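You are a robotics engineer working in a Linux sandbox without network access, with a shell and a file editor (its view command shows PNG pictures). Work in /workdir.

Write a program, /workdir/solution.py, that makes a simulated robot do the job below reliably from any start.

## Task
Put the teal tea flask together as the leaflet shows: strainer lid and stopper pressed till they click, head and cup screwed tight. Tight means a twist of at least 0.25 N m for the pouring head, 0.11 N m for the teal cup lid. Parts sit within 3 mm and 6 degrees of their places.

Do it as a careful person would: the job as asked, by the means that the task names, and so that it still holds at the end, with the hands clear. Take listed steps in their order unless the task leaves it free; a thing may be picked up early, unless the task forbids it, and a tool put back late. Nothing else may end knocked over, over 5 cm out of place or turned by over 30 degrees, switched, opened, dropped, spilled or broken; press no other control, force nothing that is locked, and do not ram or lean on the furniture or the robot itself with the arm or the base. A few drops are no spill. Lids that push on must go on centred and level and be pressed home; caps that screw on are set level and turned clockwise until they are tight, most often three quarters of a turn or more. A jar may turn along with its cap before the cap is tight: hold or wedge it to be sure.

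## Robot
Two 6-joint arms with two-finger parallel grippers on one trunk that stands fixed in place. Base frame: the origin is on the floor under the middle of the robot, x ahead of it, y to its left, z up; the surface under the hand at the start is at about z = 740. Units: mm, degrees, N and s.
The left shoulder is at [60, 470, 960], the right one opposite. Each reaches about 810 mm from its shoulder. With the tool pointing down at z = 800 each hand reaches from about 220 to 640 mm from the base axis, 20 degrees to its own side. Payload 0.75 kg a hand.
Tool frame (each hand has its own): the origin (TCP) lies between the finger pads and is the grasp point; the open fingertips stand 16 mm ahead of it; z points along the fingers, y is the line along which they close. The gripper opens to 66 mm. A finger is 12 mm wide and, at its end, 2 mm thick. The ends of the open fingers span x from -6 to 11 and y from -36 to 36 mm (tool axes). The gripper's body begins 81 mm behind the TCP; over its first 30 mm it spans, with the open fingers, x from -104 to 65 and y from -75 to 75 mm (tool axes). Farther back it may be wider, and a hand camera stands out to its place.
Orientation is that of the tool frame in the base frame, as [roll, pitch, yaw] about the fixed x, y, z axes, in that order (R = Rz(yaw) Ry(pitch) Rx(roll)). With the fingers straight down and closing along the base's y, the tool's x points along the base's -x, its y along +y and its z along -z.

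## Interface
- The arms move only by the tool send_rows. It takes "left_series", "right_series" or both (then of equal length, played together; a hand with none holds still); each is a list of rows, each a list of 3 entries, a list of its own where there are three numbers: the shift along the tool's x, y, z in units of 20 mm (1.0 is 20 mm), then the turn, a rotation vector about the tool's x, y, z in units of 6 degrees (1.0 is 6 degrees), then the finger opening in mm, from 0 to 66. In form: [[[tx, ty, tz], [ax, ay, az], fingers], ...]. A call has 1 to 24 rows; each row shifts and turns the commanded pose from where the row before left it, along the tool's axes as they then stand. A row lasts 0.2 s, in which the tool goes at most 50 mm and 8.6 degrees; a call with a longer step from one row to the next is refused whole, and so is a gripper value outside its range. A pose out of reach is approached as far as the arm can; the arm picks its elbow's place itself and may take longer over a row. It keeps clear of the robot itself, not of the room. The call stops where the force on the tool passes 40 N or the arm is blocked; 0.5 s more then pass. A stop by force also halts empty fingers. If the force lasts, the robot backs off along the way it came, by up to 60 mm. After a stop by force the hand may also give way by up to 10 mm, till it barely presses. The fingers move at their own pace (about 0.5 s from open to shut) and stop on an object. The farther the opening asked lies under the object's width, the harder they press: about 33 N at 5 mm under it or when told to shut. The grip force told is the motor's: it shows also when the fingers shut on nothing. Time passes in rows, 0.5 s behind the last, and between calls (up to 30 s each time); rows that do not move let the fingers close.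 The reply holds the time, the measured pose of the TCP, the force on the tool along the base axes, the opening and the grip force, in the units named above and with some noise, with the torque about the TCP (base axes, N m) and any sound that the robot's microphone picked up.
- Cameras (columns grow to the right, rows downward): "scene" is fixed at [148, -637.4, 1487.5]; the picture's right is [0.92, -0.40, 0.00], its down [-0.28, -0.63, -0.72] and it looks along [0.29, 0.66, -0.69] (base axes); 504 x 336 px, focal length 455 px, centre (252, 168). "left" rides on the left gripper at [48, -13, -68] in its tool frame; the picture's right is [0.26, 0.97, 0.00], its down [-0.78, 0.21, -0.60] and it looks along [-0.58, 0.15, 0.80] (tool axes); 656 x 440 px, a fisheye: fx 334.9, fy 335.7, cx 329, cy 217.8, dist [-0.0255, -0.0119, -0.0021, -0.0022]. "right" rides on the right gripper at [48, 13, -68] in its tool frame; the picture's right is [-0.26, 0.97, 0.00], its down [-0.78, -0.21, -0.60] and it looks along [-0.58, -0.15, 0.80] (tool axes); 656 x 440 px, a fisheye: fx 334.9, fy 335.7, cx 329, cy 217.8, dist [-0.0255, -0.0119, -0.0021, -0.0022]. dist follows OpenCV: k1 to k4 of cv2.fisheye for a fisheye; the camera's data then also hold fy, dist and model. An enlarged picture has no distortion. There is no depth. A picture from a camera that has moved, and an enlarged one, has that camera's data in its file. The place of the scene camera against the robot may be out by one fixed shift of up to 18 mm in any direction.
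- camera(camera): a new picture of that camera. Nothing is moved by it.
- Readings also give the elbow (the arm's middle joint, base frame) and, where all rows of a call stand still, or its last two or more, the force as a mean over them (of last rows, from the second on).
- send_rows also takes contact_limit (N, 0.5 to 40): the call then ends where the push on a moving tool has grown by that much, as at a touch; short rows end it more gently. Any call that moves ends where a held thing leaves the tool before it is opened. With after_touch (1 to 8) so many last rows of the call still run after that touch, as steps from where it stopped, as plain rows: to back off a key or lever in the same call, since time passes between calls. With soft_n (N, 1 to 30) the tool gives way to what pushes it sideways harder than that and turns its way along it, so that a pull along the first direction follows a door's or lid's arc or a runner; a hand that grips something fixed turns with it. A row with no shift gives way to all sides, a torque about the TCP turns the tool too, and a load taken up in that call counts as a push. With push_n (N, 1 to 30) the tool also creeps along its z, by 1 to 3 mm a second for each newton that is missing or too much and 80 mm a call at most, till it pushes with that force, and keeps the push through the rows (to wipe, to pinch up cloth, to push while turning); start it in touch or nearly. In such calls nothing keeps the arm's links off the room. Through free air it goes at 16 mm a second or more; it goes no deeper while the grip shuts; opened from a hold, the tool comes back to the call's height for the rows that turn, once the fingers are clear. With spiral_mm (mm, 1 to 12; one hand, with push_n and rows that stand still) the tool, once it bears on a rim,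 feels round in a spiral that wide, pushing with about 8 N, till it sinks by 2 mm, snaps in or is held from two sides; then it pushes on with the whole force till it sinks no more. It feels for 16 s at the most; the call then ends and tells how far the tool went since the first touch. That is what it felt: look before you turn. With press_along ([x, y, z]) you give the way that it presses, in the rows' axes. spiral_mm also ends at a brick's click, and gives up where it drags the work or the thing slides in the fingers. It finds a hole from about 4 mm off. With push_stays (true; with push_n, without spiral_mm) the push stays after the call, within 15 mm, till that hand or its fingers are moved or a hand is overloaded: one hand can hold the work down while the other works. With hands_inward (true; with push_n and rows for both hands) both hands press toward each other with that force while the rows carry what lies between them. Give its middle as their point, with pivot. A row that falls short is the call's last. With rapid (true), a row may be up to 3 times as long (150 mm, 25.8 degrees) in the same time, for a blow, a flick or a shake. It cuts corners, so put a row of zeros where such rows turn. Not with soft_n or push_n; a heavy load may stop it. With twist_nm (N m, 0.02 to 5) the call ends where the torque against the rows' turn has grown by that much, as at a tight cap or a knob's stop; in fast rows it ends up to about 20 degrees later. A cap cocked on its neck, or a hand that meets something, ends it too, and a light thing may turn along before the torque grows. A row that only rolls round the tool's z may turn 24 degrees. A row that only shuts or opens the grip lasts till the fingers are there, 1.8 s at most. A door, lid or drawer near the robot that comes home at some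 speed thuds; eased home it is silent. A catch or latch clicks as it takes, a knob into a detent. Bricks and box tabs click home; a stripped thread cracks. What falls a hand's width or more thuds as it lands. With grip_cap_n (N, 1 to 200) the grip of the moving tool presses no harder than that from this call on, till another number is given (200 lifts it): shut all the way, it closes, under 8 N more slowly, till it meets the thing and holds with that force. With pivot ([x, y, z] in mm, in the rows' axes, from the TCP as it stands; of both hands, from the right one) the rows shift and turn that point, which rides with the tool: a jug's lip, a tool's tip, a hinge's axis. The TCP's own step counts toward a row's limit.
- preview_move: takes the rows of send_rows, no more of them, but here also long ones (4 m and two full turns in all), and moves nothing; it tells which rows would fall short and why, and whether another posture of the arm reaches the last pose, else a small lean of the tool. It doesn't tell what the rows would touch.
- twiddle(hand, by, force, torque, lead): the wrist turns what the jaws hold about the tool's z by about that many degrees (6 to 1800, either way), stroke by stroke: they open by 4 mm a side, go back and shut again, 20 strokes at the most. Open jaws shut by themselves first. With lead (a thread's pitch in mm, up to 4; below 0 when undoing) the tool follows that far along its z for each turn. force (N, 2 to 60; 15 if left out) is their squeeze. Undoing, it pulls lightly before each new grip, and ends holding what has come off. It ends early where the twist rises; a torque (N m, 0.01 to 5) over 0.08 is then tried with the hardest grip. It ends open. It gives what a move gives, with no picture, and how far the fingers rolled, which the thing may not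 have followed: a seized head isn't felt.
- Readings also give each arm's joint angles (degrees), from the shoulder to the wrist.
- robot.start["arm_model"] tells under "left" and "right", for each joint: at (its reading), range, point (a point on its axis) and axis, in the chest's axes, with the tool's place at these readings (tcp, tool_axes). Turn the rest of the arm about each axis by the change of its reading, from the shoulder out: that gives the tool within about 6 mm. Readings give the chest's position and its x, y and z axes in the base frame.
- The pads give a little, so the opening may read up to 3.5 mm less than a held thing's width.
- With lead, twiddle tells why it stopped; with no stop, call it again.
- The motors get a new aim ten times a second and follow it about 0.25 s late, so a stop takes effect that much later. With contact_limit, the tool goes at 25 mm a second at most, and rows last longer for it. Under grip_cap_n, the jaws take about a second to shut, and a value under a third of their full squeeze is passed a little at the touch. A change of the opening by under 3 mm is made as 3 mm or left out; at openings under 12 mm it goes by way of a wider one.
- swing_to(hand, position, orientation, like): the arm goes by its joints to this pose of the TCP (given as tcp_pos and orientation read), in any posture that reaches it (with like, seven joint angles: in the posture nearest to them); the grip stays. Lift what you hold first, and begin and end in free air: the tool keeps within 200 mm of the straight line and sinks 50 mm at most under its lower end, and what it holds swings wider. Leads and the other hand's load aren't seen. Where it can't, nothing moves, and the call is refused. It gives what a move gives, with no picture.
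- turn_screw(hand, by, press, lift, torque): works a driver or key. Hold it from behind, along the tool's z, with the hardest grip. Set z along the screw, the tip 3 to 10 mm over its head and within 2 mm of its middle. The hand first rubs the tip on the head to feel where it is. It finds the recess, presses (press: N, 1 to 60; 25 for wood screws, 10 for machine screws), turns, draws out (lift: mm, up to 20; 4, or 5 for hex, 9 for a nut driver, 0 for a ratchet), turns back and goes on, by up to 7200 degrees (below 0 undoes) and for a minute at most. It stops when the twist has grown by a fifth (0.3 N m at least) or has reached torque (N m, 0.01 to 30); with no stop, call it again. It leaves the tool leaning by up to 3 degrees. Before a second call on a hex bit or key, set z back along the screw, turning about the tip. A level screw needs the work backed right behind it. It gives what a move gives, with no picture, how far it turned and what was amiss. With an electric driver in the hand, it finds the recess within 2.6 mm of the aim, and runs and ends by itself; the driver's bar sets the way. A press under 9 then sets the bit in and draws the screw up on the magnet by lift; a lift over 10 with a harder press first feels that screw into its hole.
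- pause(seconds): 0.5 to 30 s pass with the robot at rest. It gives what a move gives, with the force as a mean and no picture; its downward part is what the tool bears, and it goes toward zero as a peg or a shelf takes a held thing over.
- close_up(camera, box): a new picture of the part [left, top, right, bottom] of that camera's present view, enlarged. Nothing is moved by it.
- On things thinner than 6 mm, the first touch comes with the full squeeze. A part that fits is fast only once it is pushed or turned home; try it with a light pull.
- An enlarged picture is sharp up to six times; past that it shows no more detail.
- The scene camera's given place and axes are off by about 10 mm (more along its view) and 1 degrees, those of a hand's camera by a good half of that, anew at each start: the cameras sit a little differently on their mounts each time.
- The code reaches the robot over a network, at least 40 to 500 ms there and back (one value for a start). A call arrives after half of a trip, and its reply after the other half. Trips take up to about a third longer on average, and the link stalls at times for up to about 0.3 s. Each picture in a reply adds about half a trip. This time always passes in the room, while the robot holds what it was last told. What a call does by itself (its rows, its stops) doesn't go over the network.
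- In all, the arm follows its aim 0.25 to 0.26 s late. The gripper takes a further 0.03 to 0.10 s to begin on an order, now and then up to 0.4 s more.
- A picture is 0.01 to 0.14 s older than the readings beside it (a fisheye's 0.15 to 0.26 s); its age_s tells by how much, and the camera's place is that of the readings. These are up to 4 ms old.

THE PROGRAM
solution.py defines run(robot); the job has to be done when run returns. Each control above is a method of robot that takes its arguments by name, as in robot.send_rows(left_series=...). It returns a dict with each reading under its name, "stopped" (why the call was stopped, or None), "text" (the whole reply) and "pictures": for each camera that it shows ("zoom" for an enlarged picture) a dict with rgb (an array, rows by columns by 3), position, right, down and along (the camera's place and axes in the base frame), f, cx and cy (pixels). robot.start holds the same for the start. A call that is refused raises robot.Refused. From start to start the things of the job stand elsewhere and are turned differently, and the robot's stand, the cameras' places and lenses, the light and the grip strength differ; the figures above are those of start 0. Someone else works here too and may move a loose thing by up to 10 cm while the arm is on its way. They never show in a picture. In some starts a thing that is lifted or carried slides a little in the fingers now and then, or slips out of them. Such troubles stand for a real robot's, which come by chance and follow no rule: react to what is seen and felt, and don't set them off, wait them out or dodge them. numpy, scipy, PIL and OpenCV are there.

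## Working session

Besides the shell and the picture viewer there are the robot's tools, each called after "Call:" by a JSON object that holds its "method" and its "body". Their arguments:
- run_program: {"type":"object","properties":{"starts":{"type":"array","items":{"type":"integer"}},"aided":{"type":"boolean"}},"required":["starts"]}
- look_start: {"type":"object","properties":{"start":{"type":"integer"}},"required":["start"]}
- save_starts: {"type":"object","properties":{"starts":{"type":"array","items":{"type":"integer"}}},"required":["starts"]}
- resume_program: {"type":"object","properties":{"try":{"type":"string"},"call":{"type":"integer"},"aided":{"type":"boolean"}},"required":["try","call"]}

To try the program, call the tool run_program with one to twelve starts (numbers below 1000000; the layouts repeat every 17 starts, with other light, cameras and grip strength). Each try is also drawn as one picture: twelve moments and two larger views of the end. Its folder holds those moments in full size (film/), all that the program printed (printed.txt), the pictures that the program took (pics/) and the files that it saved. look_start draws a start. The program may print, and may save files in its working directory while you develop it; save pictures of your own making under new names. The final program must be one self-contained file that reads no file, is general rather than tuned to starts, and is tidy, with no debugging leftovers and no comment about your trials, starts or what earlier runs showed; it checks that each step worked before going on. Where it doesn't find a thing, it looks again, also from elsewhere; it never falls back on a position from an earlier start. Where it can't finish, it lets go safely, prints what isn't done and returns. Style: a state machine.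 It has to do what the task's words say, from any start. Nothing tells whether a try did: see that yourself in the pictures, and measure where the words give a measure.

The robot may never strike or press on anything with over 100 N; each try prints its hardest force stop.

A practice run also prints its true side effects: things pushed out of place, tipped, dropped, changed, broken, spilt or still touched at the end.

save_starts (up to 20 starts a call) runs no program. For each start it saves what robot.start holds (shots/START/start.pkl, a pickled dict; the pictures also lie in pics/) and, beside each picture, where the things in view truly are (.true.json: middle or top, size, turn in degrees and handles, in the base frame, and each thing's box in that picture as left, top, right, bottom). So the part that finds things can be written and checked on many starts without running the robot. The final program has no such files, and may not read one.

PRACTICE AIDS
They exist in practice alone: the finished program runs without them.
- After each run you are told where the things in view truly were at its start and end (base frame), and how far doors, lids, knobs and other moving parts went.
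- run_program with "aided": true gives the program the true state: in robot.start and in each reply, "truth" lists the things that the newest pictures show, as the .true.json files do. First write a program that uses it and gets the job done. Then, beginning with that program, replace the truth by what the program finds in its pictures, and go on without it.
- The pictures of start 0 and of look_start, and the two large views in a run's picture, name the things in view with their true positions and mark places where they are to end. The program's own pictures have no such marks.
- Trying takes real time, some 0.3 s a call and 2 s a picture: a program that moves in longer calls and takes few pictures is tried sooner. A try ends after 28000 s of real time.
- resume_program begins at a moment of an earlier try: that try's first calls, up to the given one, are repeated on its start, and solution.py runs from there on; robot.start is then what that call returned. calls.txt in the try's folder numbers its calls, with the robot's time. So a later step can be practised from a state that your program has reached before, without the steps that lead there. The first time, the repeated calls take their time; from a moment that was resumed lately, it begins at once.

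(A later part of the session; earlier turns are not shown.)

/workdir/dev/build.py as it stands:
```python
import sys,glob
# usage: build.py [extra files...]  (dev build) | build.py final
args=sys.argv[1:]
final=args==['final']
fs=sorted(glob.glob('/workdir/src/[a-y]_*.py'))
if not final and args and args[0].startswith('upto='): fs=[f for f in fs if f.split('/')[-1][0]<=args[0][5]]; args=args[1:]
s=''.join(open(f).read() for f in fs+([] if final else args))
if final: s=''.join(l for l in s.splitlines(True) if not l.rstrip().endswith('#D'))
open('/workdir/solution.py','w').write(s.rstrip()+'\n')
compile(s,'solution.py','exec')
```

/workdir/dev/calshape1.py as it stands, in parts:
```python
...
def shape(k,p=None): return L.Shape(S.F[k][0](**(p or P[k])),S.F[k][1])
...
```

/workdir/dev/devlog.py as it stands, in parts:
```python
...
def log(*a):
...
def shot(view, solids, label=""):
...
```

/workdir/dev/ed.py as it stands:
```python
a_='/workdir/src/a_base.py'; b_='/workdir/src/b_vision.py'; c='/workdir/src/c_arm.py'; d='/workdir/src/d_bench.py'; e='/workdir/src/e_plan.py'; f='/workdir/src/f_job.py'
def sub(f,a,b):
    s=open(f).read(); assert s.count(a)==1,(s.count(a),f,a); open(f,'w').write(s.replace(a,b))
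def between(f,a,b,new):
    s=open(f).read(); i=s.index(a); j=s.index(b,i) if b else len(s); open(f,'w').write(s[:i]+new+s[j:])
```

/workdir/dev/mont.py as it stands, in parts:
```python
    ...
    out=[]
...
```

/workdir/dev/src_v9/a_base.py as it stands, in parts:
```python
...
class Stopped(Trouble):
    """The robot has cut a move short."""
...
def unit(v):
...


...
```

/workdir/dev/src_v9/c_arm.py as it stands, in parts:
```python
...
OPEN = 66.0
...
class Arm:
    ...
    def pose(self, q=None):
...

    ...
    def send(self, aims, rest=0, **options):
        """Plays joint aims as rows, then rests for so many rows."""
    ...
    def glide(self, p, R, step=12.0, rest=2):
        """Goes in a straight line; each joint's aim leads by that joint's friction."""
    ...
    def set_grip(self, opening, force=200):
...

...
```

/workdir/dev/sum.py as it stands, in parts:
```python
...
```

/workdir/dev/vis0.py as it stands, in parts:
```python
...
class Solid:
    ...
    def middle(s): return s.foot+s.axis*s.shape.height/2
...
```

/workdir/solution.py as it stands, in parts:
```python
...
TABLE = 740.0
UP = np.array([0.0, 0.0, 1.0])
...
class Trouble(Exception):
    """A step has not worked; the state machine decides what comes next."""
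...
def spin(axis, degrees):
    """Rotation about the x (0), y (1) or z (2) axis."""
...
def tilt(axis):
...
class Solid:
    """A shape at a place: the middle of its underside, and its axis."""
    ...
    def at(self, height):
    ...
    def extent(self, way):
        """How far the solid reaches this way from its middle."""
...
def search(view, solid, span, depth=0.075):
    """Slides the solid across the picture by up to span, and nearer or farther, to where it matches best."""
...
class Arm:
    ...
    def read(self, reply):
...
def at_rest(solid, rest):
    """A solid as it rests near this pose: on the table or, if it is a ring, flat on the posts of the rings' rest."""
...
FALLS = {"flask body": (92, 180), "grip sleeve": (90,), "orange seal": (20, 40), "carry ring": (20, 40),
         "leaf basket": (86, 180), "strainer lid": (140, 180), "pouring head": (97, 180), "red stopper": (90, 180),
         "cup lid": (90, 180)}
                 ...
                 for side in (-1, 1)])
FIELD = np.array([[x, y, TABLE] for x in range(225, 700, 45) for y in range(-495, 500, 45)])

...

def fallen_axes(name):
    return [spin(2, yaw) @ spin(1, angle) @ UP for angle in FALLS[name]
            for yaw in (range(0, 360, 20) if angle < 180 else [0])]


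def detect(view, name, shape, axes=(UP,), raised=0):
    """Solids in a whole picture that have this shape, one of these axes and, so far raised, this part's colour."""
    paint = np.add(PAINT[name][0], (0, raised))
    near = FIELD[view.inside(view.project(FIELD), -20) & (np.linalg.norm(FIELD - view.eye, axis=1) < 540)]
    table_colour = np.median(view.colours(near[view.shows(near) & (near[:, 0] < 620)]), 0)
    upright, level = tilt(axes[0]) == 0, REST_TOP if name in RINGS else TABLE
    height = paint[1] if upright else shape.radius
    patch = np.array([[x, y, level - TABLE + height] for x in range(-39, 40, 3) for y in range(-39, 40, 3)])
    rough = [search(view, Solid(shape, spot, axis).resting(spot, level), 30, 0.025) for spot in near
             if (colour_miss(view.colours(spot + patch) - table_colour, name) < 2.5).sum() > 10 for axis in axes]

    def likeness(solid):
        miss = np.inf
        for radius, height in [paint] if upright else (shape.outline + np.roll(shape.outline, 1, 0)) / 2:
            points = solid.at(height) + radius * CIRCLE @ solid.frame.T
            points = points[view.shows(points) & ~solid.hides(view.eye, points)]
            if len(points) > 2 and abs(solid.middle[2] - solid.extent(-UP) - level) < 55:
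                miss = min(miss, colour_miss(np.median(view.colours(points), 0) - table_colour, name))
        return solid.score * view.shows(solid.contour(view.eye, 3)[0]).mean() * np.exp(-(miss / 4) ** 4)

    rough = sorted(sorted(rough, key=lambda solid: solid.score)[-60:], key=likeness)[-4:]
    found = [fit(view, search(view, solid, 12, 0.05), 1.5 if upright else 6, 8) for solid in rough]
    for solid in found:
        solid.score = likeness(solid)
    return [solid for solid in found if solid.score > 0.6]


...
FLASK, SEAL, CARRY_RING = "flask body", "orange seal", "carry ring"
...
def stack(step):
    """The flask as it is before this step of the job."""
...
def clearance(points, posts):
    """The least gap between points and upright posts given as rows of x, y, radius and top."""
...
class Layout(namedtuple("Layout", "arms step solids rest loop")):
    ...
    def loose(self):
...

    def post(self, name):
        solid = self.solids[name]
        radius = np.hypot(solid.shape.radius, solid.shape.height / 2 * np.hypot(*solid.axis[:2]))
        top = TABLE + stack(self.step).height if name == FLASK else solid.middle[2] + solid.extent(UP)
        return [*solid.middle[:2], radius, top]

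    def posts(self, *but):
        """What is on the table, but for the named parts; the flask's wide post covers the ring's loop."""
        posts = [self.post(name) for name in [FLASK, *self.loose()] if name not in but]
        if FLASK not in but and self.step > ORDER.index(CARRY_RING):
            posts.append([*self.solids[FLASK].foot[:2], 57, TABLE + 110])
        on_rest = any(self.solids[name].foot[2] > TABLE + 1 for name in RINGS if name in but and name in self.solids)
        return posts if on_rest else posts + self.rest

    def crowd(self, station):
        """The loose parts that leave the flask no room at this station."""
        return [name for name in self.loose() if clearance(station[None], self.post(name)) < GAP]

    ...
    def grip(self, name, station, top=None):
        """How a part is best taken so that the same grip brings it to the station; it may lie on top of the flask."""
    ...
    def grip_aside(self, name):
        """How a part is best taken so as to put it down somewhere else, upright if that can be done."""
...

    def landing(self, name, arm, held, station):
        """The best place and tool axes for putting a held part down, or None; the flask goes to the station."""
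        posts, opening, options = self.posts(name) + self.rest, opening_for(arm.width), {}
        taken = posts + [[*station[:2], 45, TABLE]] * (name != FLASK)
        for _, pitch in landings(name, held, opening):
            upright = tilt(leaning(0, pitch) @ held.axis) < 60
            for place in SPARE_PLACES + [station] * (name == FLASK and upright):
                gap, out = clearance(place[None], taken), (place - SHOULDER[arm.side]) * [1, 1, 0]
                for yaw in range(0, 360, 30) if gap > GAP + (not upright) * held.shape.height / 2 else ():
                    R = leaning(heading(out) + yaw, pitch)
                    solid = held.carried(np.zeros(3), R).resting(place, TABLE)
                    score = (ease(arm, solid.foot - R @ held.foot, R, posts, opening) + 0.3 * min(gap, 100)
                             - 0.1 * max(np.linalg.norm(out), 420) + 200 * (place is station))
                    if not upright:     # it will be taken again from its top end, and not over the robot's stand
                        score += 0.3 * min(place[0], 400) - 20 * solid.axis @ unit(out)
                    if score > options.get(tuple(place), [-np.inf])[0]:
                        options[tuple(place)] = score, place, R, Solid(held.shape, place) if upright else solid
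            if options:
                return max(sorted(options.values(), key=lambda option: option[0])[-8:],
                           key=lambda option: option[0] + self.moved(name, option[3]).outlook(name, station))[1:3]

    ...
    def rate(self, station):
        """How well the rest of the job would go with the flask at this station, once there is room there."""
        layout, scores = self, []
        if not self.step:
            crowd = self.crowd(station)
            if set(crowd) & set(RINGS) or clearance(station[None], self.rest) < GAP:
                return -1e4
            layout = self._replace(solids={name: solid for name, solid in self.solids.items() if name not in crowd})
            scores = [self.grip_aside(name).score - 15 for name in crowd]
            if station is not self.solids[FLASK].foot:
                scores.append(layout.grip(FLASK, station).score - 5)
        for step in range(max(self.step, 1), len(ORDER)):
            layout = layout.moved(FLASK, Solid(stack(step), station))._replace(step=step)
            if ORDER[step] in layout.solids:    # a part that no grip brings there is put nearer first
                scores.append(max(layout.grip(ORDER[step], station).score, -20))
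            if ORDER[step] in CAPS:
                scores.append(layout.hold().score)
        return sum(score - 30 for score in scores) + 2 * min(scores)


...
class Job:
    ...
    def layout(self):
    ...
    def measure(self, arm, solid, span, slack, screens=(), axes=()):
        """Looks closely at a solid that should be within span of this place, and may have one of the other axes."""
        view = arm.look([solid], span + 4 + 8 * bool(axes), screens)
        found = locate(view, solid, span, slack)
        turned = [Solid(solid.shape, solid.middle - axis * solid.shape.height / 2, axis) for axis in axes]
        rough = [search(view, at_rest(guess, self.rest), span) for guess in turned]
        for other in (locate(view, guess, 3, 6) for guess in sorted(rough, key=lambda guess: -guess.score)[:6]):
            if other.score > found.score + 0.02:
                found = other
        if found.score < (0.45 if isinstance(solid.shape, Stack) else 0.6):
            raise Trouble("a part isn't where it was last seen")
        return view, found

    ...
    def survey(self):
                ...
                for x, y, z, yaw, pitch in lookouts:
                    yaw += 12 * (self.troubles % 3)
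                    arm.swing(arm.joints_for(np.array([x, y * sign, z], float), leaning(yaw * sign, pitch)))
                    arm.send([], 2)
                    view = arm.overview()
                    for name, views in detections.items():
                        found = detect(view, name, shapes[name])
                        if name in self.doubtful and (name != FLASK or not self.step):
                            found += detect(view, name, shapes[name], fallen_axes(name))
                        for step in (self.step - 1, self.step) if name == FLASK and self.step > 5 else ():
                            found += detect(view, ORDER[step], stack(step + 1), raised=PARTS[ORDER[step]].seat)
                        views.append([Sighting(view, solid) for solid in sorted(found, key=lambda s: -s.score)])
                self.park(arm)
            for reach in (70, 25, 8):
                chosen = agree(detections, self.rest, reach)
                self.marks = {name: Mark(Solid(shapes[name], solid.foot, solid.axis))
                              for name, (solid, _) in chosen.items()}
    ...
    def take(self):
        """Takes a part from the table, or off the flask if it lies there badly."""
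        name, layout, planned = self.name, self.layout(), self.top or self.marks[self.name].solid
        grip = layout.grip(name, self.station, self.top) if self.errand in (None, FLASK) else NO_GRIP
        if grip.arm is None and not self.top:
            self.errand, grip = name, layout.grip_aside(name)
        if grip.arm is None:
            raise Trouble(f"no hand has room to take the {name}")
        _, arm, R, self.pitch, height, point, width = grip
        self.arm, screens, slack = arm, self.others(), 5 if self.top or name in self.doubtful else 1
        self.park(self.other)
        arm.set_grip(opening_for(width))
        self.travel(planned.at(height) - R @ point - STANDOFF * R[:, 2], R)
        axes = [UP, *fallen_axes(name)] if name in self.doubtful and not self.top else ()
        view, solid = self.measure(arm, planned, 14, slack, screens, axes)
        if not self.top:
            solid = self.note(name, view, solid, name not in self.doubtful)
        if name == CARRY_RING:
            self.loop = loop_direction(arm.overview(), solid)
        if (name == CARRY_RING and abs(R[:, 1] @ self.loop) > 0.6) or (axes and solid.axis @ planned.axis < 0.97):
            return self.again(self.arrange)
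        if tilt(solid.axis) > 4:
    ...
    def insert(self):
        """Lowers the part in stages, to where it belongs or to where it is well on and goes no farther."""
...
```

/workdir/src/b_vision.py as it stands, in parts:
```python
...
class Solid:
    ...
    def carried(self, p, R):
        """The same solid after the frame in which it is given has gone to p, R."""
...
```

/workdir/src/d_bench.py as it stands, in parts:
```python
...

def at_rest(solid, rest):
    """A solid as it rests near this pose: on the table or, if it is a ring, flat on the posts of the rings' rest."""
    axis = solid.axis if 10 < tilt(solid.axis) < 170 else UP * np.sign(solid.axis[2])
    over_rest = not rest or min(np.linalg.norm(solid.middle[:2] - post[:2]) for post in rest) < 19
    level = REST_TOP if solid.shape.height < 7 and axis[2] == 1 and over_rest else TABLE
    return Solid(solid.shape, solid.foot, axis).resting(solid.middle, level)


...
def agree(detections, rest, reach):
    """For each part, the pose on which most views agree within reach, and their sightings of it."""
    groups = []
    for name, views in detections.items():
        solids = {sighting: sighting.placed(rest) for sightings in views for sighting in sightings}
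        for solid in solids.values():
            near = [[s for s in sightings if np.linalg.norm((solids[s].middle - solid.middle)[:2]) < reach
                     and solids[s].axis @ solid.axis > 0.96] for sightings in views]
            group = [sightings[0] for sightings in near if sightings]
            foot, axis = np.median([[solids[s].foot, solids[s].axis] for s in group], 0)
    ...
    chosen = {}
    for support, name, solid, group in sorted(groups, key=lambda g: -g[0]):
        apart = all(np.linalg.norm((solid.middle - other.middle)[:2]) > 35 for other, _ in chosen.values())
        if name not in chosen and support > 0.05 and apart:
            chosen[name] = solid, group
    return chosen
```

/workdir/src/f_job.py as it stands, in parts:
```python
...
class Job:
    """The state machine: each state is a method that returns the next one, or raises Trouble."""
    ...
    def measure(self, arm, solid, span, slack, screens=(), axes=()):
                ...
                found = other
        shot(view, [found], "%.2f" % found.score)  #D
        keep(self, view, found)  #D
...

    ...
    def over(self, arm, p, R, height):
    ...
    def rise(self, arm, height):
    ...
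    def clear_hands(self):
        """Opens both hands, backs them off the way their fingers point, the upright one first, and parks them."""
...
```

```bash
cd /workdir && cat > /tmp/e1.py <<'E'
exec(open('/workdir/dev/ed.py').read())
between(d,'def fallen_axes(name):','def detect(','''def fallen_axes(name, propped=False):
    """The axes that a fallen part may have; if propped, also those with one of its ends on something low."""
    angles = [angle + rise for angle in FALLS[name] for rise in (0, -20, 20)[:3 if propped and 80 < angle < 100 else 1]]
    return [spin(2, yaw) @ spin(1, angle) @ UP for angle in angles for yaw in (range(0, 360, 20) if angle < 180 else [0])]


''')
sub(d,'''FIELD = np.array(''','''ANY_AXIS = [spin(2, yaw) @ spin(1, angle) @ UP for angle in range(14, 170, 8)
            for yaw in np.arange(0, 360, 8 / np.sin(np.radians(angle)))]
FIELD = np.array(''')
between(f,'''        turned = [Solid(solid.shape, solid.middle - axis''','''        shot(view, [found], "%.2f" % found.score)''','''        for choice in (axes, ANY_AXIS) if axes else ():
            turned = [Solid(solid.shape, solid.middle - axis * solid.shape.height / 2, axis) for axis in choice]
            rough = [search(view, at_rest(guess, self.rest), span) for guess in turned]
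            for other in (locate(view, guess, 3, 6) for guess in sorted(rough, key=lambda guess: -guess.score)[:7]):
                log("      other %.2f vs %.2f" % (other.score, found.score), other.axis, found.axis)  #D
                if other.score > found.score + 0.02:
                    found = other
            if found.score > 0.75:
                break
''')
sub(f,"found += detect(view, name, shapes[name], fallen_axes(name))","found += detect(view, name, shapes[name], fallen_axes(name, self.troubles > 1))")
between(e,'''    def post(self, name):''','''        if FLASK not in but and self.step''','''    def without(self, names):
        return self._replace(solids={name: solid for name, solid in self.solids.items() if name not in names})

    def cover(self, name):
        """The posts that cover a part: one, or three in a row if it leans or lies."""
        solid = self.solids[name]
        count, lean = 3 if tilt(solid.axis) > 10 else 1, np.hypot(*solid.axis[:2])
        length = solid.shape.height / count
        radius = np.hypot(solid.shape.radius, length / 2 * lean)
        top = TABLE + stack(self.step).height if name == FLASK else solid.middle[2] + solid.extent(UP)
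        return [[*solid.at((k + 0.5) * length)[:2], radius, top] for k in range(count)]

    def posts(self, *but):
        """What is on the table, but for the named parts; the flask's wide post covers the ring's loop."""
        posts = [post for name in [FLASK, *self.loose()] if name not in but for post in self.cover(name)]
''')
sub(e,"clearance(station[None], self.post(name))","clearance(station[None], self.cover(name))")
sub(e,"layout = self._replace(solids={name: solid for name, solid in self.solids.items() if name not in crowd})","layout = self.without(crowd)")
sub(e,'''    def landing(self, name, arm, held, station):''','''    def blocker(self, name):
        """A neighbour that can be moved so that a hand gets room to take this part, or None."""
        near = [other for other in self.loose()
                if other != name and clearance(self.solids[name].middle[None], self.cover(other)) < 110]
        return next((other for other in near
                     if self.without([other]).grip_aside(name).arm and self.grip_aside(other).arm), None)

    def landing(self, name, arm, held, station):''')
sub(f,'''        if grip.arm is None:
            raise Trouble(f"no hand has room to take the {name}")
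''','''        if grip.arm is None:
            blocker = None if self.top else layout.blocker(name)
            if blocker is None:
                raise Trouble(f"no hand has room to take the {name}")
            log("   blocker", blocker)  #D
            self.errand = blocker
            return self.take
''')
E
python3 /tmp/e1.py && grep -n "\.post(" src/*.py; python3 dev/build.py dev/devlog.py && python3 - <<'E'
import sys; sys.path.insert(0,'/workdir/dev')
from lab import *
print(len(ANY_AXIS), [ (n,len(fallen_axes(n)),len(fallen_axes(n,True))) for n in FALLS])
E
```

```text
644 [('flask body', 19, 55), ('grip sleeve', 18, 54), ('orange seal', 36, 36), ('carry ring', 36, 36), ('leaf basket', 19, 55), ('strainer lid', 19, 19), ('pouring head', 19, 55), ('red stopper', 19, 55), ('cup lid', 19, 55)]
```

Call:
{"method": "run_program", "body": {"starts": [123]}}

```text
start 123: the program ran to its end; ended at 1027 s after 608 calls; force stops 0; side effects: none; picture: runs/051_start123/film.png
truly, at the start (base frame, mm): teal flask body middle [322.0, 65.0, 802.0], turned -32.0 degrees; grip sleeve middle [441.0, 128.0, 765.0], turned 5.0 degrees; orange seal middle [478.0, 230.0, 754.0], turned -89.0 degrees; carry ring middle [477.0, 329.0, 755.0], turned 91.0 degrees; leaf basket middle [563.0, 31.0, 770.0], turned -64.0 degrees; strainer lid middle [358.0, 439.0, 750.0], turned -22.0 degrees; pouring head middle [378.0, -49.0, 764.0], turned -18.0 degrees; red stopper middle [558.0, -73.0, 749.0], turned 132.0 degrees; teal cup lid middle [459.0, -284.0, 765.0], turned -71.0 degrees; ring rest middle [478.0, 285.0, 746.0], turned -89.0 degrees
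truly, at the end (base frame, mm): teal flask body middle [305.0, 82.0, 802.0], turned -30.0 degrees; grip sleeve middle [305.0, 82.0, 775.0], turned -7.0 degrees; orange seal middle [306.0, 82.0, 842.0], turned -30.0 degrees; carry ring middle [304.0, 97.0, 847.0], turned 96.0 degrees; leaf basket middle [305.0, 82.0, 844.0], turned -75.0 degrees; pouring head middle [305.0, 82.0, 874.0], turned -18.0 degrees; red stopper middle [305.0, 82.0, 902.0], turned -172.0 degrees; teal cup lid middle [305.0, 82.0, 892.0], turned 140.0 degrees; ring rest middle [478.0, 285.0, 746.0], turned -89.0 degrees
Trouble: the left arm was stopped (left hand): the held thing left the tool; the commanded pose is now the measured one
The strainer lid has clicked.
The pouring head is tight at 0.43 N m.
The red stopper has clicked.
The cup lid is tight at 0.32 N m.
The flask is put together.
```

```bash
cd /workdir && python3 dev/sum.py 051; grep -n -B6 -A22 TROUBLE runs/051_start123/log.txt | grep -v settle | cut -c1-220 | head -50; cat dev/show.py
```

```text
051_start123 2032s slid[sleeve/align pic10] [-0.8  1.5 -3.2] 0.93 | [seal/align]HEARD thud | [seal/align]STOP left stopped (left hand): the held thing left the tool; the commanded pose is | T[seal/align@118 pic15]  the left arm was stopped (left ha
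87- 255    gripped 3.9 13.6 [ 2.53 24.09 17.2 ] [ 0.01 -0.   -1.  ]
88- 258 -- call 118 align
89- 261    HEARD thud
90- 261    STOP left stopped (left hand): the held thing left the tool; the commanded pose is now the measured one [-4.1  3.2 -0.7] 0.0
91: 261 TROUBLE the left arm was stopped (left hand): the held thing left the tool; the commanded pose is now the measured one
92- 261 -- call 120 recover
93- 269 -- call 128 survey
94- 334 survey {'orange seal': (5, 362.0, 104.0), 'red stopper': (3, 556.0, -74.0), 'cup lid': (3, 455.0, -286.0), 'strainer lid': (3, 357.0, 437.0), 'carry ring': (3, 477.0, 312.0), 'flask body': (4, 305.0, 80.0), 'pour
95- 397 survey {'red stopper': (9, 556.0, -75.0), 'orange seal': (9, 362.0, 104.0), 'pouring head': (7, 377.0, -50.0), 'carry ring': (6, 477.0, 312.0), 'cup lid': (6, 455.0, -285.0), 'leaf basket': (6, 563.0, 29.0), 'str
96- 397 -- call 178 arrange
97- 397 -- call 178 take
98- 398    grip orange seal left score -7 yaw 180 pitch 36  [-0.59  0.   -0.81] 4.4
99- 406       other 0.89 vs 0.90 [-0. -0.  1.] [-0. -0.  1.]
100- 406       other 0.42 vs 0.90 [0.21 0.03 0.98] [-0. -0.  1.]
101- 407       other 0.37 vs 0.90 [0.24 0.1  0.97] [-0. -0.  1.]
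102- 407       other 0.40 vs 0.90 [0.17 0.14 0.97] [-0. -0.  1.]
103- 407       other 0.42 vs 0.90 [ 0.26 -0.06  0.96] [-0. -0.  1.]
104- 408       other 0.42 vs 0.90 [ 0.22 -0.11  0.97] [-0. -0.  1.]
105- 408       other 0.38 vs 0.90 [0.14 0.25 0.96] [-0. -0.  1.]
106- 408       [pic 16] 0.90
107- 408    note orange seal score 0.90 [-0.06 -0.02 -0.27 -0.01 -0.05] [363.15 103.39 739.67] 0.24
110- 415       [pic 17] 0.94
113- 419    gripped 3.1 13.5 [ 6.71 24.49 19.29] [-0.59  0.01 -0.81]
import sys,glob,cv2
sys.path.insert(0,'/workdir/dev')
from mont import mont
d=sorted(glob.glob('/workdir/runs/*'+sys.argv[1]))[-1]
ids=[]
for a in sys.argv[2].split(','):
    lo,_,hi=a.partition('-'); ids+=range(int(lo),int(hi or lo)+1)
fs=[f for f in (f'{d}/s{i:03d}.jpg' for i in ids) if glob.glob(f)]
n=int(sys.argv[3]) if len(sys.argv)>3 else 6
ims=[]
for f in fs:
    m=cv2.imread(f)[:,:,::-1]; S=max(m.shape[:2]); ims.append(cv2.copyMakeBorder(m,0,S-m.shape[0],0,S-m.shape[1],cv2.BORDER_CONSTANT))
mont(ims,n,min(656,int(sys.argv[4]) if len(sys.argv)>4 else 1800//n))
```

```bash
cd /workdir && awk '$4=="close_up"||$4=="camera"{printf "%s:%s:%s ",$1,$2,substr($4,1,2)}' runs/050_start123/calls.txt | cut -c1-2200 | tail -c 1500; echo; grep -n -- "-- call\|==" runs/051_start123/log.txt | grep -A3 basket; grep station runs/051_start123/log.txt | cut -c1-80
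```

```text
:ca 20:26.2:ca 23:31.8:ca 28:39.6:ca 31:44.5:ca 34:52.0:ca 37:56.6:ca 43:88.0:cl 46:92.5:cl 51:100.9:cl 56:107.1:cl 61:116.1:cl 66:123.1:cl 68:125.8:cl 77:139.5:cl 78:139.9:cl 81:145.3:cl 82:145.7:cl 90:158.9:cl 102:179.6:cl 107:186.2:cl 109:188.9:cl 118:203.6:cl 119:203.8:cl 122:208.9:cl 123:209.2:cl 128:216.9:cl 141:235.0:cl 147:243.7:cl 148:244.1:ca 150:246.6:cl 158:258.3:cl 159:258.5:cl 162:263.2:cl 163:263.5:cl 166:267.7:cl 172:277.1:cl 181:288.2:cl 187:295.9:cl 189:298.4:cl 203:323.8:ca 206:327.9:ca 209:335.6:ca 212:341.4:ca 217:348.7:ca 220:353.3:ca 223:361.8:ca 226:367.9:ca 232:378.6:cl 243:400.3:ca 246:404.1:ca 249:411.0:ca 252:415.5:ca 257:422.5:ca 260:426.5:ca 263:432.7:ca 266:437.3:ca 271:445.6:ca 274:451.4:ca 277:457.6:ca 282:466.4:ca 285:472.5:ca 288:479.3:ca 294:493.9:cl 296:497.9:cl 315:530.2:ca 318:534.5:ca 321:542.7:ca 324:548.8:ca 329:556.6:ca 332:561.2:ca 335:568.7:ca 338:573.6:ca 343:583.1:ca 346:588.5:ca 349:595.2:ca 354:605.1:ca 357:611.2:ca 360:617.9:ca 366:632.0:cl 378:652.9:ca 381:657.2:ca 384:666.1:ca 387:671.1:ca 392:678.3:ca 395:682.6:ca 398:689.4:ca 401:694.4:ca 406:703.8:ca 409:709.9:ca 412:717.0:ca 417:726.4:ca 420:732.6:ca 423:738.9:ca 429:752.6:cl 441:772.7:ca 444:776.8:ca 447:784.3:ca 450:789.0:ca 455:796.1:ca 458:801.5:ca 461:809.9:ca 464:816.4:ca 469:827.3:ca 472:833.5:ca 475:840.1:ca 480:849.2:ca 483:855.0:ca 486:861.6:ca 492:877.5:cl 503:903.8:ca 506:908.9:ca 509:916.6:ca 512:921.9:ca 517:931.0:ca 520:936.1:ca 523:943.5:ca 526:950.0:ca 

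187: 546 == ['leaf basket']
188: 546 -- call 262 take
196: 562 -- call 273 align
208: 588 -- call 286 insert
 103 station [305.  80. 740.] -2.04 [] [array([ 0.48,  0.21, -0.12, -3.14,  0.03
```

```bash
cd /workdir && cat > dev/expS.py <<'E'


RESUME = ["051_start123:262"]
def HACK(job, state):
    job.doubtful.add("leaf basket"); job.troubles = 3
    for arm in job.arms:
        arm.grip = OPEN; arm.send([], 2)
    return job.recover
E
python3 dev/build.py dev/devlog.py dev/expS.py; sed -n 312,316p runs/050_start123/calls.txt
```

```text
312 527.3 s send_rows
313 529.2 s swing_to
314 530.1 s send_rows
315 530.2 s camera
316 533.5 s swing_to
```

Call:
{"method": "resume_program", "body": {"try": "050_start123", "call": 315}}

```text
start 123: the program ran to its end; ended at 1250 s after 257 calls; force stops 0; side effects: none; picture: runs/052_start123/film.png
truly, at the start (base frame, mm): teal flask body middle [322.0, 65.0, 802.0], turned -32.0 degrees; grip sleeve middle [441.0, 128.0, 765.0], turned 5.0 degrees; orange seal middle [478.0, 230.0, 754.0], turned -89.0 degrees; carry ring middle [477.0, 329.0, 755.0], turned 91.0 degrees; leaf basket middle [563.0, 31.0, 770.0], turned -64.0 degrees; strainer lid middle [358.0, 439.0, 750.0], turned -22.0 degrees; pouring head middle [378.0, -49.0, 764.0], turned -18.0 degrees; red stopper middle [558.0, -73.0, 749.0], turned 132.0 degrees; teal cup lid middle [459.0, -284.0, 765.0], turned -71.0 degrees; ring rest middle [478.0, 285.0, 746.0], turned -89.0 degrees
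truly, at the end (base frame, mm): teal flask body middle [306.0, 80.0, 802.0], turned -27.0 degrees; grip sleeve middle [306.0, 80.0, 775.0], turned -1.0 degrees; orange seal middle [306.0, 80.0, 842.0], turned -117.0 degrees; carry ring middle [301.0, 93.0, 847.0], turned 107.0 degrees; leaf basket middle [590.0, -68.0, 768.0], turned -60.0 degrees; strainer lid middle [358.0, 439.0, 750.0], turned -22.0 degrees; pouring head middle [378.0, -49.0, 764.0], turned -18.0 degrees; red stopper middle [557.0, -73.0, 749.0], turned 132.0 degrees; teal cup lid middle [459.0, -284.0, 765.0], turned -71.0 degrees; ring rest middle [478.0, 285.0, 746.0], turned -89.0 degrees
Trouble: the leaf basket isn't to be seen on the flask
Trouble: a part isn't where it was last seen
Trouble: the leaf basket isn't to be seen on the flask
Trouble: a part isn't where it was last seen
Not done: leaf basket, strainer lid, pouring head, red stopper, cup lid
```

```bash
cd /workdir && cut -c1-260 runs/052_start123/log.txt | grep -v settle | head -90; python3 dev/show.py 052_start123 1-6 6 260
```

```text
 604 resume (66.90000000000003, '/workdir/runs/051_start123/st0262.pkl') 530.2
 607 -- call 264 recover
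 616 -- call 269 survey
 724 survey {'strainer lid': (3, 358.0, 437.0), 'cup lid': (3, 455.0, -286.0), 'flask body': (4, 305.0, 79.0), 'leaf basket': (2, 589.0, -70.0, 66, -152), 'pouring head': (2, 377.0, -50.0)}
 824 survey {'cup lid': (6, 455.0, -285.0), 'pouring head': (6, 377.0, -50.0), 'strainer lid': (5, 358.0, 437.0), 'red stopper': (6, 555.0, -75.0), 'flask body': (7, 306.0, 79.0), 'leaf basket': (1, 281.0, 177.0, 108, 120)}
 824 -- call 319 inspect
 844       [pic 1] inspect 0.79 0.39
 844    inspect [306.31  79.74 739.59] 0.79 [ 0.66  1.27 -3.16] tilt 1.25 0.39 False
 844 TROUBLE the leaf basket isn't to be seen on the flask
 844 -- call 324 recover
 866 -- call 331 survey
1000 survey {'cup lid': (3, 455.0, -286.0), 'strainer lid': (3, 358.0, 438.0), 'pouring head': (3, 377.0, -50.0), 'flask body': (4, 305.0, 79.0), 'red stopper': (3, 554.0, -75.0), 'leaf basket': (1, 327.0, 46.0, 180, 0)}
1108 survey {'cup lid': (6, 455.0, -285.0), 'pouring head': (7, 377.0, -50.0), 'strainer lid': (4, 357.0, 438.0), 'red stopper': (7, 554.0, -75.0), 'flask body': (7, 306.0, 80.0), 'leaf basket': (1, 239.0, 158.0, 104, 103)}
1108 -- call 381 arrange
1108 -- call 381 take
1109    grip leaf basket left score -42 yaw 101 pitch 95 errand [-0.41 -0.23 -0.88] 41
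1120       other 0.12 vs 0.09 [ 0.19 -0.98  0.07] [-0.23  0.95 -0.22]
1120       other 0.08 vs 0.12 [-0.16 -0.98  0.06] [ 0.19 -0.98  0.07]
1121       other 0.11 vs 0.12 [0.17 0.98 0.07] [ 0.19 -0.98  0.07]
1121       other 0.11 vs 0.12 [-0.17  0.98  0.07] [ 0.19 -0.98  0.07]
1121       other 0.10 vs 0.12 [0.01 0.   1.  ] [ 0.19 -0.98  0.07]
1121       other 0.09 vs 0.12 [-0.76  0.65  0.05] [ 0.19 -0.98  0.07]
1121       other 0.08 vs 0.12 [-0.49 -0.87  0.07] [ 0.19 -0.98  0.07]
1125       other 0.22 vs 0.12 [-0.65 -0.02  0.76] [ 0.19 -0.98  0.07]
1125       other 0.24 vs 0.22 [-0.71 -0.01  0.71] [-0.65 -0.02  0.76]
1125       other 0.17 vs 0.24 [-0.61 -0.14  0.78] [-0.71 -0.01  0.71]
1126       other 0.14 vs 0.24 [-0.54 -0.47 -0.69] [-0.71 -0.01  0.71]
1126       other 0.24 vs 0.24 [-0.63  0.07  0.77] [-0.71 -0.01  0.71]
1126       other 0.19 vs 0.24 [-0.44 -0.68 -0.59] [-0.71 -0.01  0.71]
1126       other 0.14 vs 0.24 [-0.52  0.52 -0.68] [-0.71 -0.01  0.71]
1126       [pic 2] 0.24
1126 TROUBLE a part isn't where it was last seen
1126 -- call 386 recover
1148 -- call 394 survey
1266 survey {'cup lid': (3, 455.0, -286.0), 'pouring head': (3, 376.0, -50.0), 'strainer lid': (2, 358.0, 437.0), 'flask body': (4, 305.0, 79.0), 'red stopper': (2, 554.0, -75.0), 'leaf basket': (1, 327.0, 50.0, 180, 0)}
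1387 survey {'cup lid': (5, 455.0, -285.0), 'pouring head': (7, 377.0, -50.0), 'strainer lid': (3, 357.0, 437.0), 'red stopper': (4, 555.0, -75.0), 'flask body': (7, 306.0, 79.0), 'leaf basket': (1, 327.0, 50.0, 180, 0)}
1387 -- call 444 inspect
1406       [pic 3] inspect 0.78 0.38
1406    inspect [306.25  80.48 739.33] 0.78 [ 0.51  1.03 -3.  ] tilt 0.87 0.38 False
1406 TROUBLE the leaf basket isn't to be seen on the flask
1406 -- call 449 recover
1429 -- call 456 survey
1579 survey {'strainer lid': (3, 358.0, 438.0), 'cup lid': (3, 455.0, -285.0), 'red stopper': (2, 555.0, -75.0), 'pouring head': (2, 377.0, -50.0), 'flask body': (4, 305.0, 79.0), 'leaf basket': (1, 282.0, 177.0, 108, 122)}
1706 survey {'cup lid': (6, 455.0, -285.0), 'pouring head': (6, 377.0, -50.0), 'red stopper': (6, 555.0, -75.0), 'strainer lid': (5, 357.0, 438.0), 'flask body': (7, 306.0, 79.0), 'leaf basket': (1, 281.0, 177.0, 108, 122)}
1706 -- call 506 arrange
1706 -- call 506 take
1706    grip leaf basket left score -21 yaw -61 pitch -95 errand [-0.3  -0.4  -0.86] 41
1716       other 0.18 vs 0.04 [ 0.01 -0.02  1.  ] [-0.5   0.81 -0.31]
1717       other 0.05 vs 0.18 [-0.93 -0.34  0.09] [ 0.01 -0.02  1.  ]
1717       other 0.10 vs 0.18 [-0.77 -0.63  0.1 ] [ 0.01 -0.02  1.  ]
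1717       other 0.11 vs 0.18 [-0.5  -0.87  0.05] [ 0.01 -0.02  1.  ]
1717       other 0.06 vs 0.18 [-1.    0.01  0.07] [ 0.01 -0.02  1.  ]
1717       other 0.08 vs 0.18 [1.   0.03 0.04] [ 0.01 -0.02  1.  ]
1717       other 0.07 vs 0.18 [ 0.94 -0.32  0.06] [ 0.01 -0.02  1.  ]
1721       other 0.18 vs 0.18 [-0.03 -0.81 -0.58] [ 0.01 -0.02  1.  ]
1721       other 0.15 vs 0.18 [ 0.14 -0.54  0.83] [ 0.01 -0.02  1.  ]
1721       other 0.11 vs 0.18 [ 0.25 -0.73 -0.64] [ 0.01 -0.02  1.  ]
1721       other 0.20 vs 0.18 [ 0.27 -0.43  0.86] [ 0.01 -0.02  1.  ]
1721       other 0.13 vs 0.20 [ 0.39 -0.62 -0.68] [ 0.27 -0.43  0.86]
1721       other 0.19 vs 0.20 [ 0.05 -0.6   0.8 ] [ 0.27 -0.43  0.86]
1721       other 0.14 vs 0.20 [-0.18 -0.77 -0.61] [ 0.27 -0.43  0.86]
1721       [pic 4] 0.20
1721 TROUBLE a part isn't where it was last seen
1721 -- call 511 recover
1743 -- call 519 report
```

View /tmp/a.png

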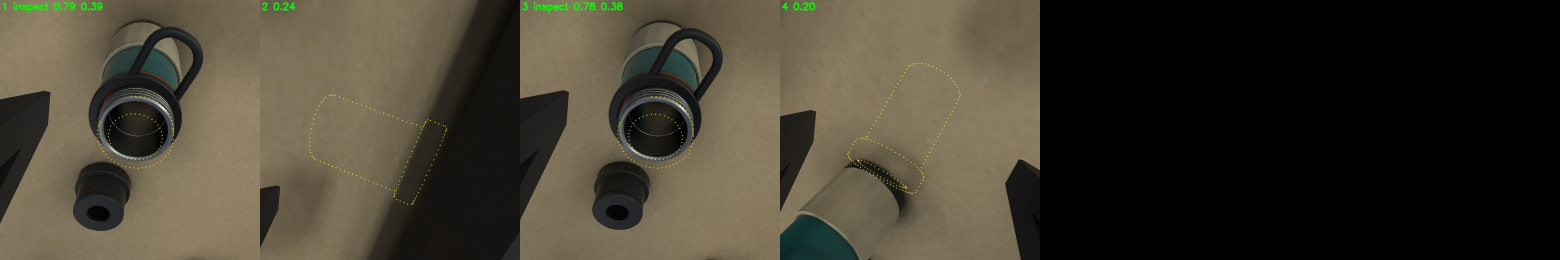

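```bash
cd /workdir && cat > /tmp/e2.py <<'E'
exec(open('/workdir/dev/ed.py').read())
sub(d,'''        apart = all(np.linalg.norm((solid.middle - other.middle)[:2]) > 35 for other, _ in chosen.values())
''','''        apart = all(np.linalg.norm((solid.middle - other.middle)[:2]) > (18 if leans(solid) or leans(other) else 35)
                    for other, _ in chosen.values())
''')
sub(d,'''def at_rest(solid, rest):''','''def leans(solid):
    return 10 < tilt(solid.axis) < 170


def at_rest(solid, rest):''')
sub(d,"axis = solid.axis if 10 < tilt(solid.axis) < 170 else","axis = solid.axis if leans(solid) else")
sub(e,'''        count, lean = 3 if tilt(solid.axis) > 10 else 1, np.hypot(*solid.axis[:2])
        length = solid.shape.height / count
        radius = np.hypot(solid.shape.radius, length / 2 * lean)
''','''        count = 3 if leans(solid) else 1
        length = solid.shape.height / count
        radius = np.hypot(solid.shape.radius, length / 2 * np.hypot(*solid.axis[:2]))
''')
E
python3 /tmp/e2.py; python3 dev/build.py dev/devlog.py dev/expS.py
```

```text
(no output)
```

Call:
{"method": "resume_program", "body": {"try": "050_start123", "call": 315}}

```text
start 123: the program ran to its end; ended at 1510 s after 561 calls; force stops 0; side effects: none; picture: runs/053_start123/film.png
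truly, at the start (base frame, mm): teal flask body middle [322.0, 65.0, 802.0], turned -32.0 degrees; grip sleeve middle [441.0, 128.0, 765.0], turned 5.0 degrees; orange seal middle [478.0, 230.0, 754.0], turned -89.0 degrees; carry ring middle [477.0, 329.0, 755.0], turned 91.0 degrees; leaf basket middle [563.0, 31.0, 770.0], turned -64.0 degrees; strainer lid middle [358.0, 439.0, 750.0], turned -22.0 degrees; pouring head middle [378.0, -49.0, 764.0], turned -18.0 degrees; red stopper middle [558.0, -73.0, 749.0], turned 132.0 degrees; teal cup lid middle [459.0, -284.0, 765.0], turned -71.0 degrees; ring rest middle [478.0, 285.0, 746.0], turned -89.0 degrees
truly, at the end (base frame, mm): teal flask body middle [307.0, 82.0, 802.0], turned -28.0 degrees; grip sleeve middle [307.0, 82.0, 775.0], turned -5.0 degrees; orange seal middle [307.0, 81.0, 842.0], turned -118.0 degrees; carry ring middle [303.0, 96.0, 847.0], turned 106.0 degrees; leaf basket middle [307.0, 82.0, 844.0], turned -52.0 degrees; strainer lid middle [307.0, 82.0, 879.0], turned -70.0 degrees; pouring head middle [307.0, 82.0, 874.0], turned -7.0 degrees; red stopper middle [307.0, 82.0, 902.0], turned -158.0 degrees; teal cup lid middle [307.0, 82.0, 892.0], turned 142.0 degrees; ring rest middle [478.0, 285.0, 746.0], turned -89.0 degrees
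Trouble: the leaf basket isn't to be seen on the flask
Trouble: the right arm was stopped in row 7 (right hand): the held thing left the tool; the commanded pose is now the measured one
The strainer lid has clicked.
The pouring head is tight at 0.42 N m.
The red stopper has clicked.
Trouble: the cup lid doesn't go on
The cup lid is tight at 0.28 N m.
The flask is put together.
```

```bash
cd /workdir && cut -c1-200 runs/053_start123/log.txt | grep -v "settle\|other\|\[pic\|tighten\|stroke\|turned to\|press\|   note\|check" | awk '/strainer lid.\]/{s=1} /cup lid.\]/{s=0} !s' | head -75
```

```text
   1 resume (66.90000000000003, '/workdir/runs/051_start123/st0262.pkl') 530.2
   3 -- call 264 recover
  14 -- call 269 survey
 120 survey {'cup lid': (3, 455.0, -286.0), 'strainer lid': (3, 358.0, 438.0), 'flask body': (4, 306.0, 79.0), 'pouring head': (2, 377.0, -50.0), 'leaf basket': (2, 588.0, -69.0, 66, -149), 'red stopp
 120 -- call 297 inspect
 134    inspect [306.62  79.69 739.64] 0.79 [ 1.31 -0.1  -3.37] tilt 1.64 0.39 False
 134 TROUBLE the leaf basket isn't to be seen on the flask
 134 -- call 302 recover
 153 -- call 309 survey
 246 survey {'cup lid': (3, 455.0, -286.0), 'strainer lid': (3, 358.0, 438.0), 'pouring head': (3, 377.0, -50.0), 'flask body': (4, 305.0, 79.0), 'red stopper': (3, 555.0, -76.0), 'leaf basket': (1, 3
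 339 survey {'pouring head': (7, 377.0, -50.0), 'cup lid': (5, 455.0, -285.0), 'red stopper': (7, 555.0, -75.0), 'strainer lid': (4, 358.0, 438.0), 'flask body': (7, 306.0, 80.0), 'leaf basket': (2, 5
 339 -- call 359 arrange
 339 -- call 359 take
 339    grip leaf basket right score 27 yaw -6 pitch -5 errand [ 0.72  0.47 -0.5 ] 41
 372    gripped 40.0 11.8 [-0.74 -0.87 67.06] [ 0.08  0.01 -1.  ]
 377    STOP right stopped in row 7 (right hand): the held thing left the tool; the commanded pose is now the measured one [-0.9  0.3  0. ] 2.6
 377 TROUBLE the right arm was stopped in row 7 (right hand): the held thing left the tool; the commanded pose is now the measured one
 377 -- call 373 recover
 394 -- call 381 survey
 489 survey {'cup lid': (3, 455.0, -285.0), 'pouring head': (3, 377.0, -50.0), 'strainer lid': (2, 358.0, 437.0), 'flask body': (4, 305.0, 79.0), 'red stopper': (2, 548.0, -77.0), 'leaf basket': (1, 5
 581 survey {'pouring head': (7, 377.0, -49.0), 'cup lid': (5, 455.0, -285.0), 'strainer lid': (3, 357.0, 437.0), 'red stopper': (5, 548.0, -77.0), 'flask body': (7, 306.0, 80.0), 'leaf basket': (3, 5
 581 -- call 431 arrange
 581 -- call 431 take
 582    grip leaf basket right score 23 yaw 21 pitch -35 errand [ 0.3   0.46 -0.84] 41
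 612    gripped 39.0 11.2 [-28.9   -0.45  56.65] [ 0.57  0.01 -0.82]
 617 -- call 446 put_down
 618    held 0.99 [-31.87  -0.1   56.16] [ 0.57  0.   -0.82] 39.0 moved [1.73 0.02 1.85]
 621    landing leaf basket [ 320. -200.  740.] tool [-0.56 -0.16 -0.81] part [0.02 0.01 1.  ]
 631    by rows [36.01 38.31 57.83  8.4  53.06  0.6 ] [ 40.89  28.71  75.8    8.44 108.03  20.27] 27.76
 639    got to [ 40.78  28.84  75.39   8.49 108.34  20.3 ]
 646    held 0.96 [-32.02   0.05  55.98] [ 0.57 -0.   -0.82] 39.0 moved [0.12 0.16 0.37]
 661 -- call 458 arrange
 661 -- call 458 take
 661    grip leaf basket right score 23 yaw 60 pitch 18  [ 0.15  0.27 -0.95] 41
 682    gripped 40.3 12.5 [20.69  0.27 66.14] [-0.31 -0.   -0.95]
 686 -- call 469 align
 699    held 0.90 [21.95  0.39 65.08] [-0.32 -0.01 -0.95] 40.3 moved [-1.54 -2.06  0.59]
 711    held 0.87 [22.1   0.28 64.96] [-0.32 -0.01 -0.95] 40.3 moved [-0.42 -0.55 -0.07]
 719 -- call 481 insert
 724    lowered 114.0 [1.01 1.95 5.16] [-3.03 -8.21  1.71] 40.3
 725    held 0.89 [21.9   0.05 65.11] [-0.32 -0.   -0.95] 40.3 moved [-0.11 -0.51 -0.03]
 725    swung 0.27
 733    lowered 93.25 [1.53 1.96 3.06] [-0.26  0.43 -0.48] 40.3
 739    lowered 72.5 [-0.01  1.55  2.04] [0.59 0.13 0.65] 40.3
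 739 -- call 485 release
 743 -- call 487 inspect
 753    inspect [306.9   80.49 739.15] 0.80 [-0.94 -0.08 -0.07] tilt 0.14 0.92 False
 753 -- call 494 advance
1344 == ['cup lid']
1344 -- call 702 take
1344    grip cup lid right score 25 yaw 30 pitch 18  [ 0.27  0.15 -0.95] 58
1361    gripped 56.4 13.2 [14.88 -0.92 50.14] [-0.32  0.01 -0.95]
1364 -- call 715 align
1376    held 0.84 [14.01 -0.34 49.75] [-0.3   0.01 -0.95] 56.4 moved [-0.11  0.02  0.63]
1386    held 0.85 [14.07 -0.41 49.73] [-0.3   0.01 -0.95] 56.4 moved [-0.5  -0.83 -0.06]
1395 -- call 729 insert
1397    lowered 148.5 [1.81 1.14 6.51] [2.74 6.51 3.9 ] 56.4
1397 TROUBLE the cup lid doesn't go on
1397 -- call 730 align
1404    held 0.84 [14.   -0.38 49.79] [-0.3   0.01 -0.95] 56.4 moved [-0.41 -0.35  0.16]
1414    held 0.84 [14.06 -0.41 49.74] [-0.3   0.01 -0.95] 56.4 moved [-0.33 -0.89 -0.07]
1435 -- call 752 insert
1439    lowered 148.5 [1.06 0.77 2.69] [ 5.28 12.71  5.48] 56.4
1446    lowered 129.0 [0.1  1.22 3.39] [-0.98 -2.04 -0.14] 56.4
1446 -- call 754 release
1449 -- call 756 inspect
1456    inspect [305.88  81.08 738.69] 0.89 [-0.04 -0.09  4.7 ] tilt 0.38 0.91 False
1456 -- call 762 hold
1465    holder sees right 85.95 [ 1.89  2.06 -1.7 ] [ 0.   -0.01  1.  ] 0.85
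1474    holding 51.2 [-1.27 -1.59  3.34] [ 57.98  52.16  99.69 -39.92 -62.14  12.7 ] [0.19 0.18 0.6 ]
1526 -- call 783 screw
1622    STOP left stopped in row 23 (left hand): the torque grew by the amount asked; the commanded pose is now the measured one [ 0.9 -0.3  2.6] 56.7
1731 -- call 817 inspect
1740    inspect [306.86  81.07 738.41] 0.89 [-0.02 -0.08  0.39] tilt 0.32 0.90 True
1740 -- call 822 advance
```

```bash
cd /workdir && cat > dev/expT.py <<'E'


def HACK(job, state):
    """deliberate drops while carrying, to practise the recovery"""
    rng = np.random.default_rng(int(abs(job.robot.start["left_tcp_pos"][0] * 10 + job.robot.start["right_tcp_pos"][1] * 1000)))
    steps = sorted(rng.choice([0, 1, 2, 3, 4, 4, 5, 6, 6, 7, 8, 8], 3, replace=False)); todo = set(steps); log("drops at", steps)
    def wrap_state(name):
        plain = getattr(Job, name)
        def state(self):
            if self.step in todo and self.held:
                todo.discard(self.step); arm = self.arm; p, R = arm.pose(); how = rng.integers(3)
                if how: self.rise(arm, TABLE + (stack(self.step).height if self.step else 60) + 50 + np.linalg.norm(self.held.foot))
                p, R = arm.pose(); way = (self.station - p) * [1, 1, 0]
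                if how == 2: arm.glide(self.over(arm, p + way * rng.uniform(.2, .6), R, 0), R, step=30)
                p, R = arm.pose(); log("DROP", self.name, "how", how, self.held.carried(p, R).foot)
                arm.grip = min(arm.width + 5, OPEN)
                with suppress(Trouble): arm.glide(self.over(arm, p + 30 * unit(way) * (how > 0) + 25 * UP, R, 0), R, step=8, rest=4)
                arm.set_grip(OPEN); arm.send([], 3); self.held = None
                raise Stopped("dropped on purpose")
            return plain(self)
        state.__name__ = name; setattr(Job, name, state)
    wrap_state("align"); wrap_state("put_down")
    adv = Job.advance
    def advance(self):
        nxt = adv(self)
        if self.step > max(steps): print("all drops made good"); self.clear_hands(); return None
        return nxt
    Job.advance = advance
E
python3 dev/build.py dev/devlog.py dev/expT.py
```

```text
(no output)
```

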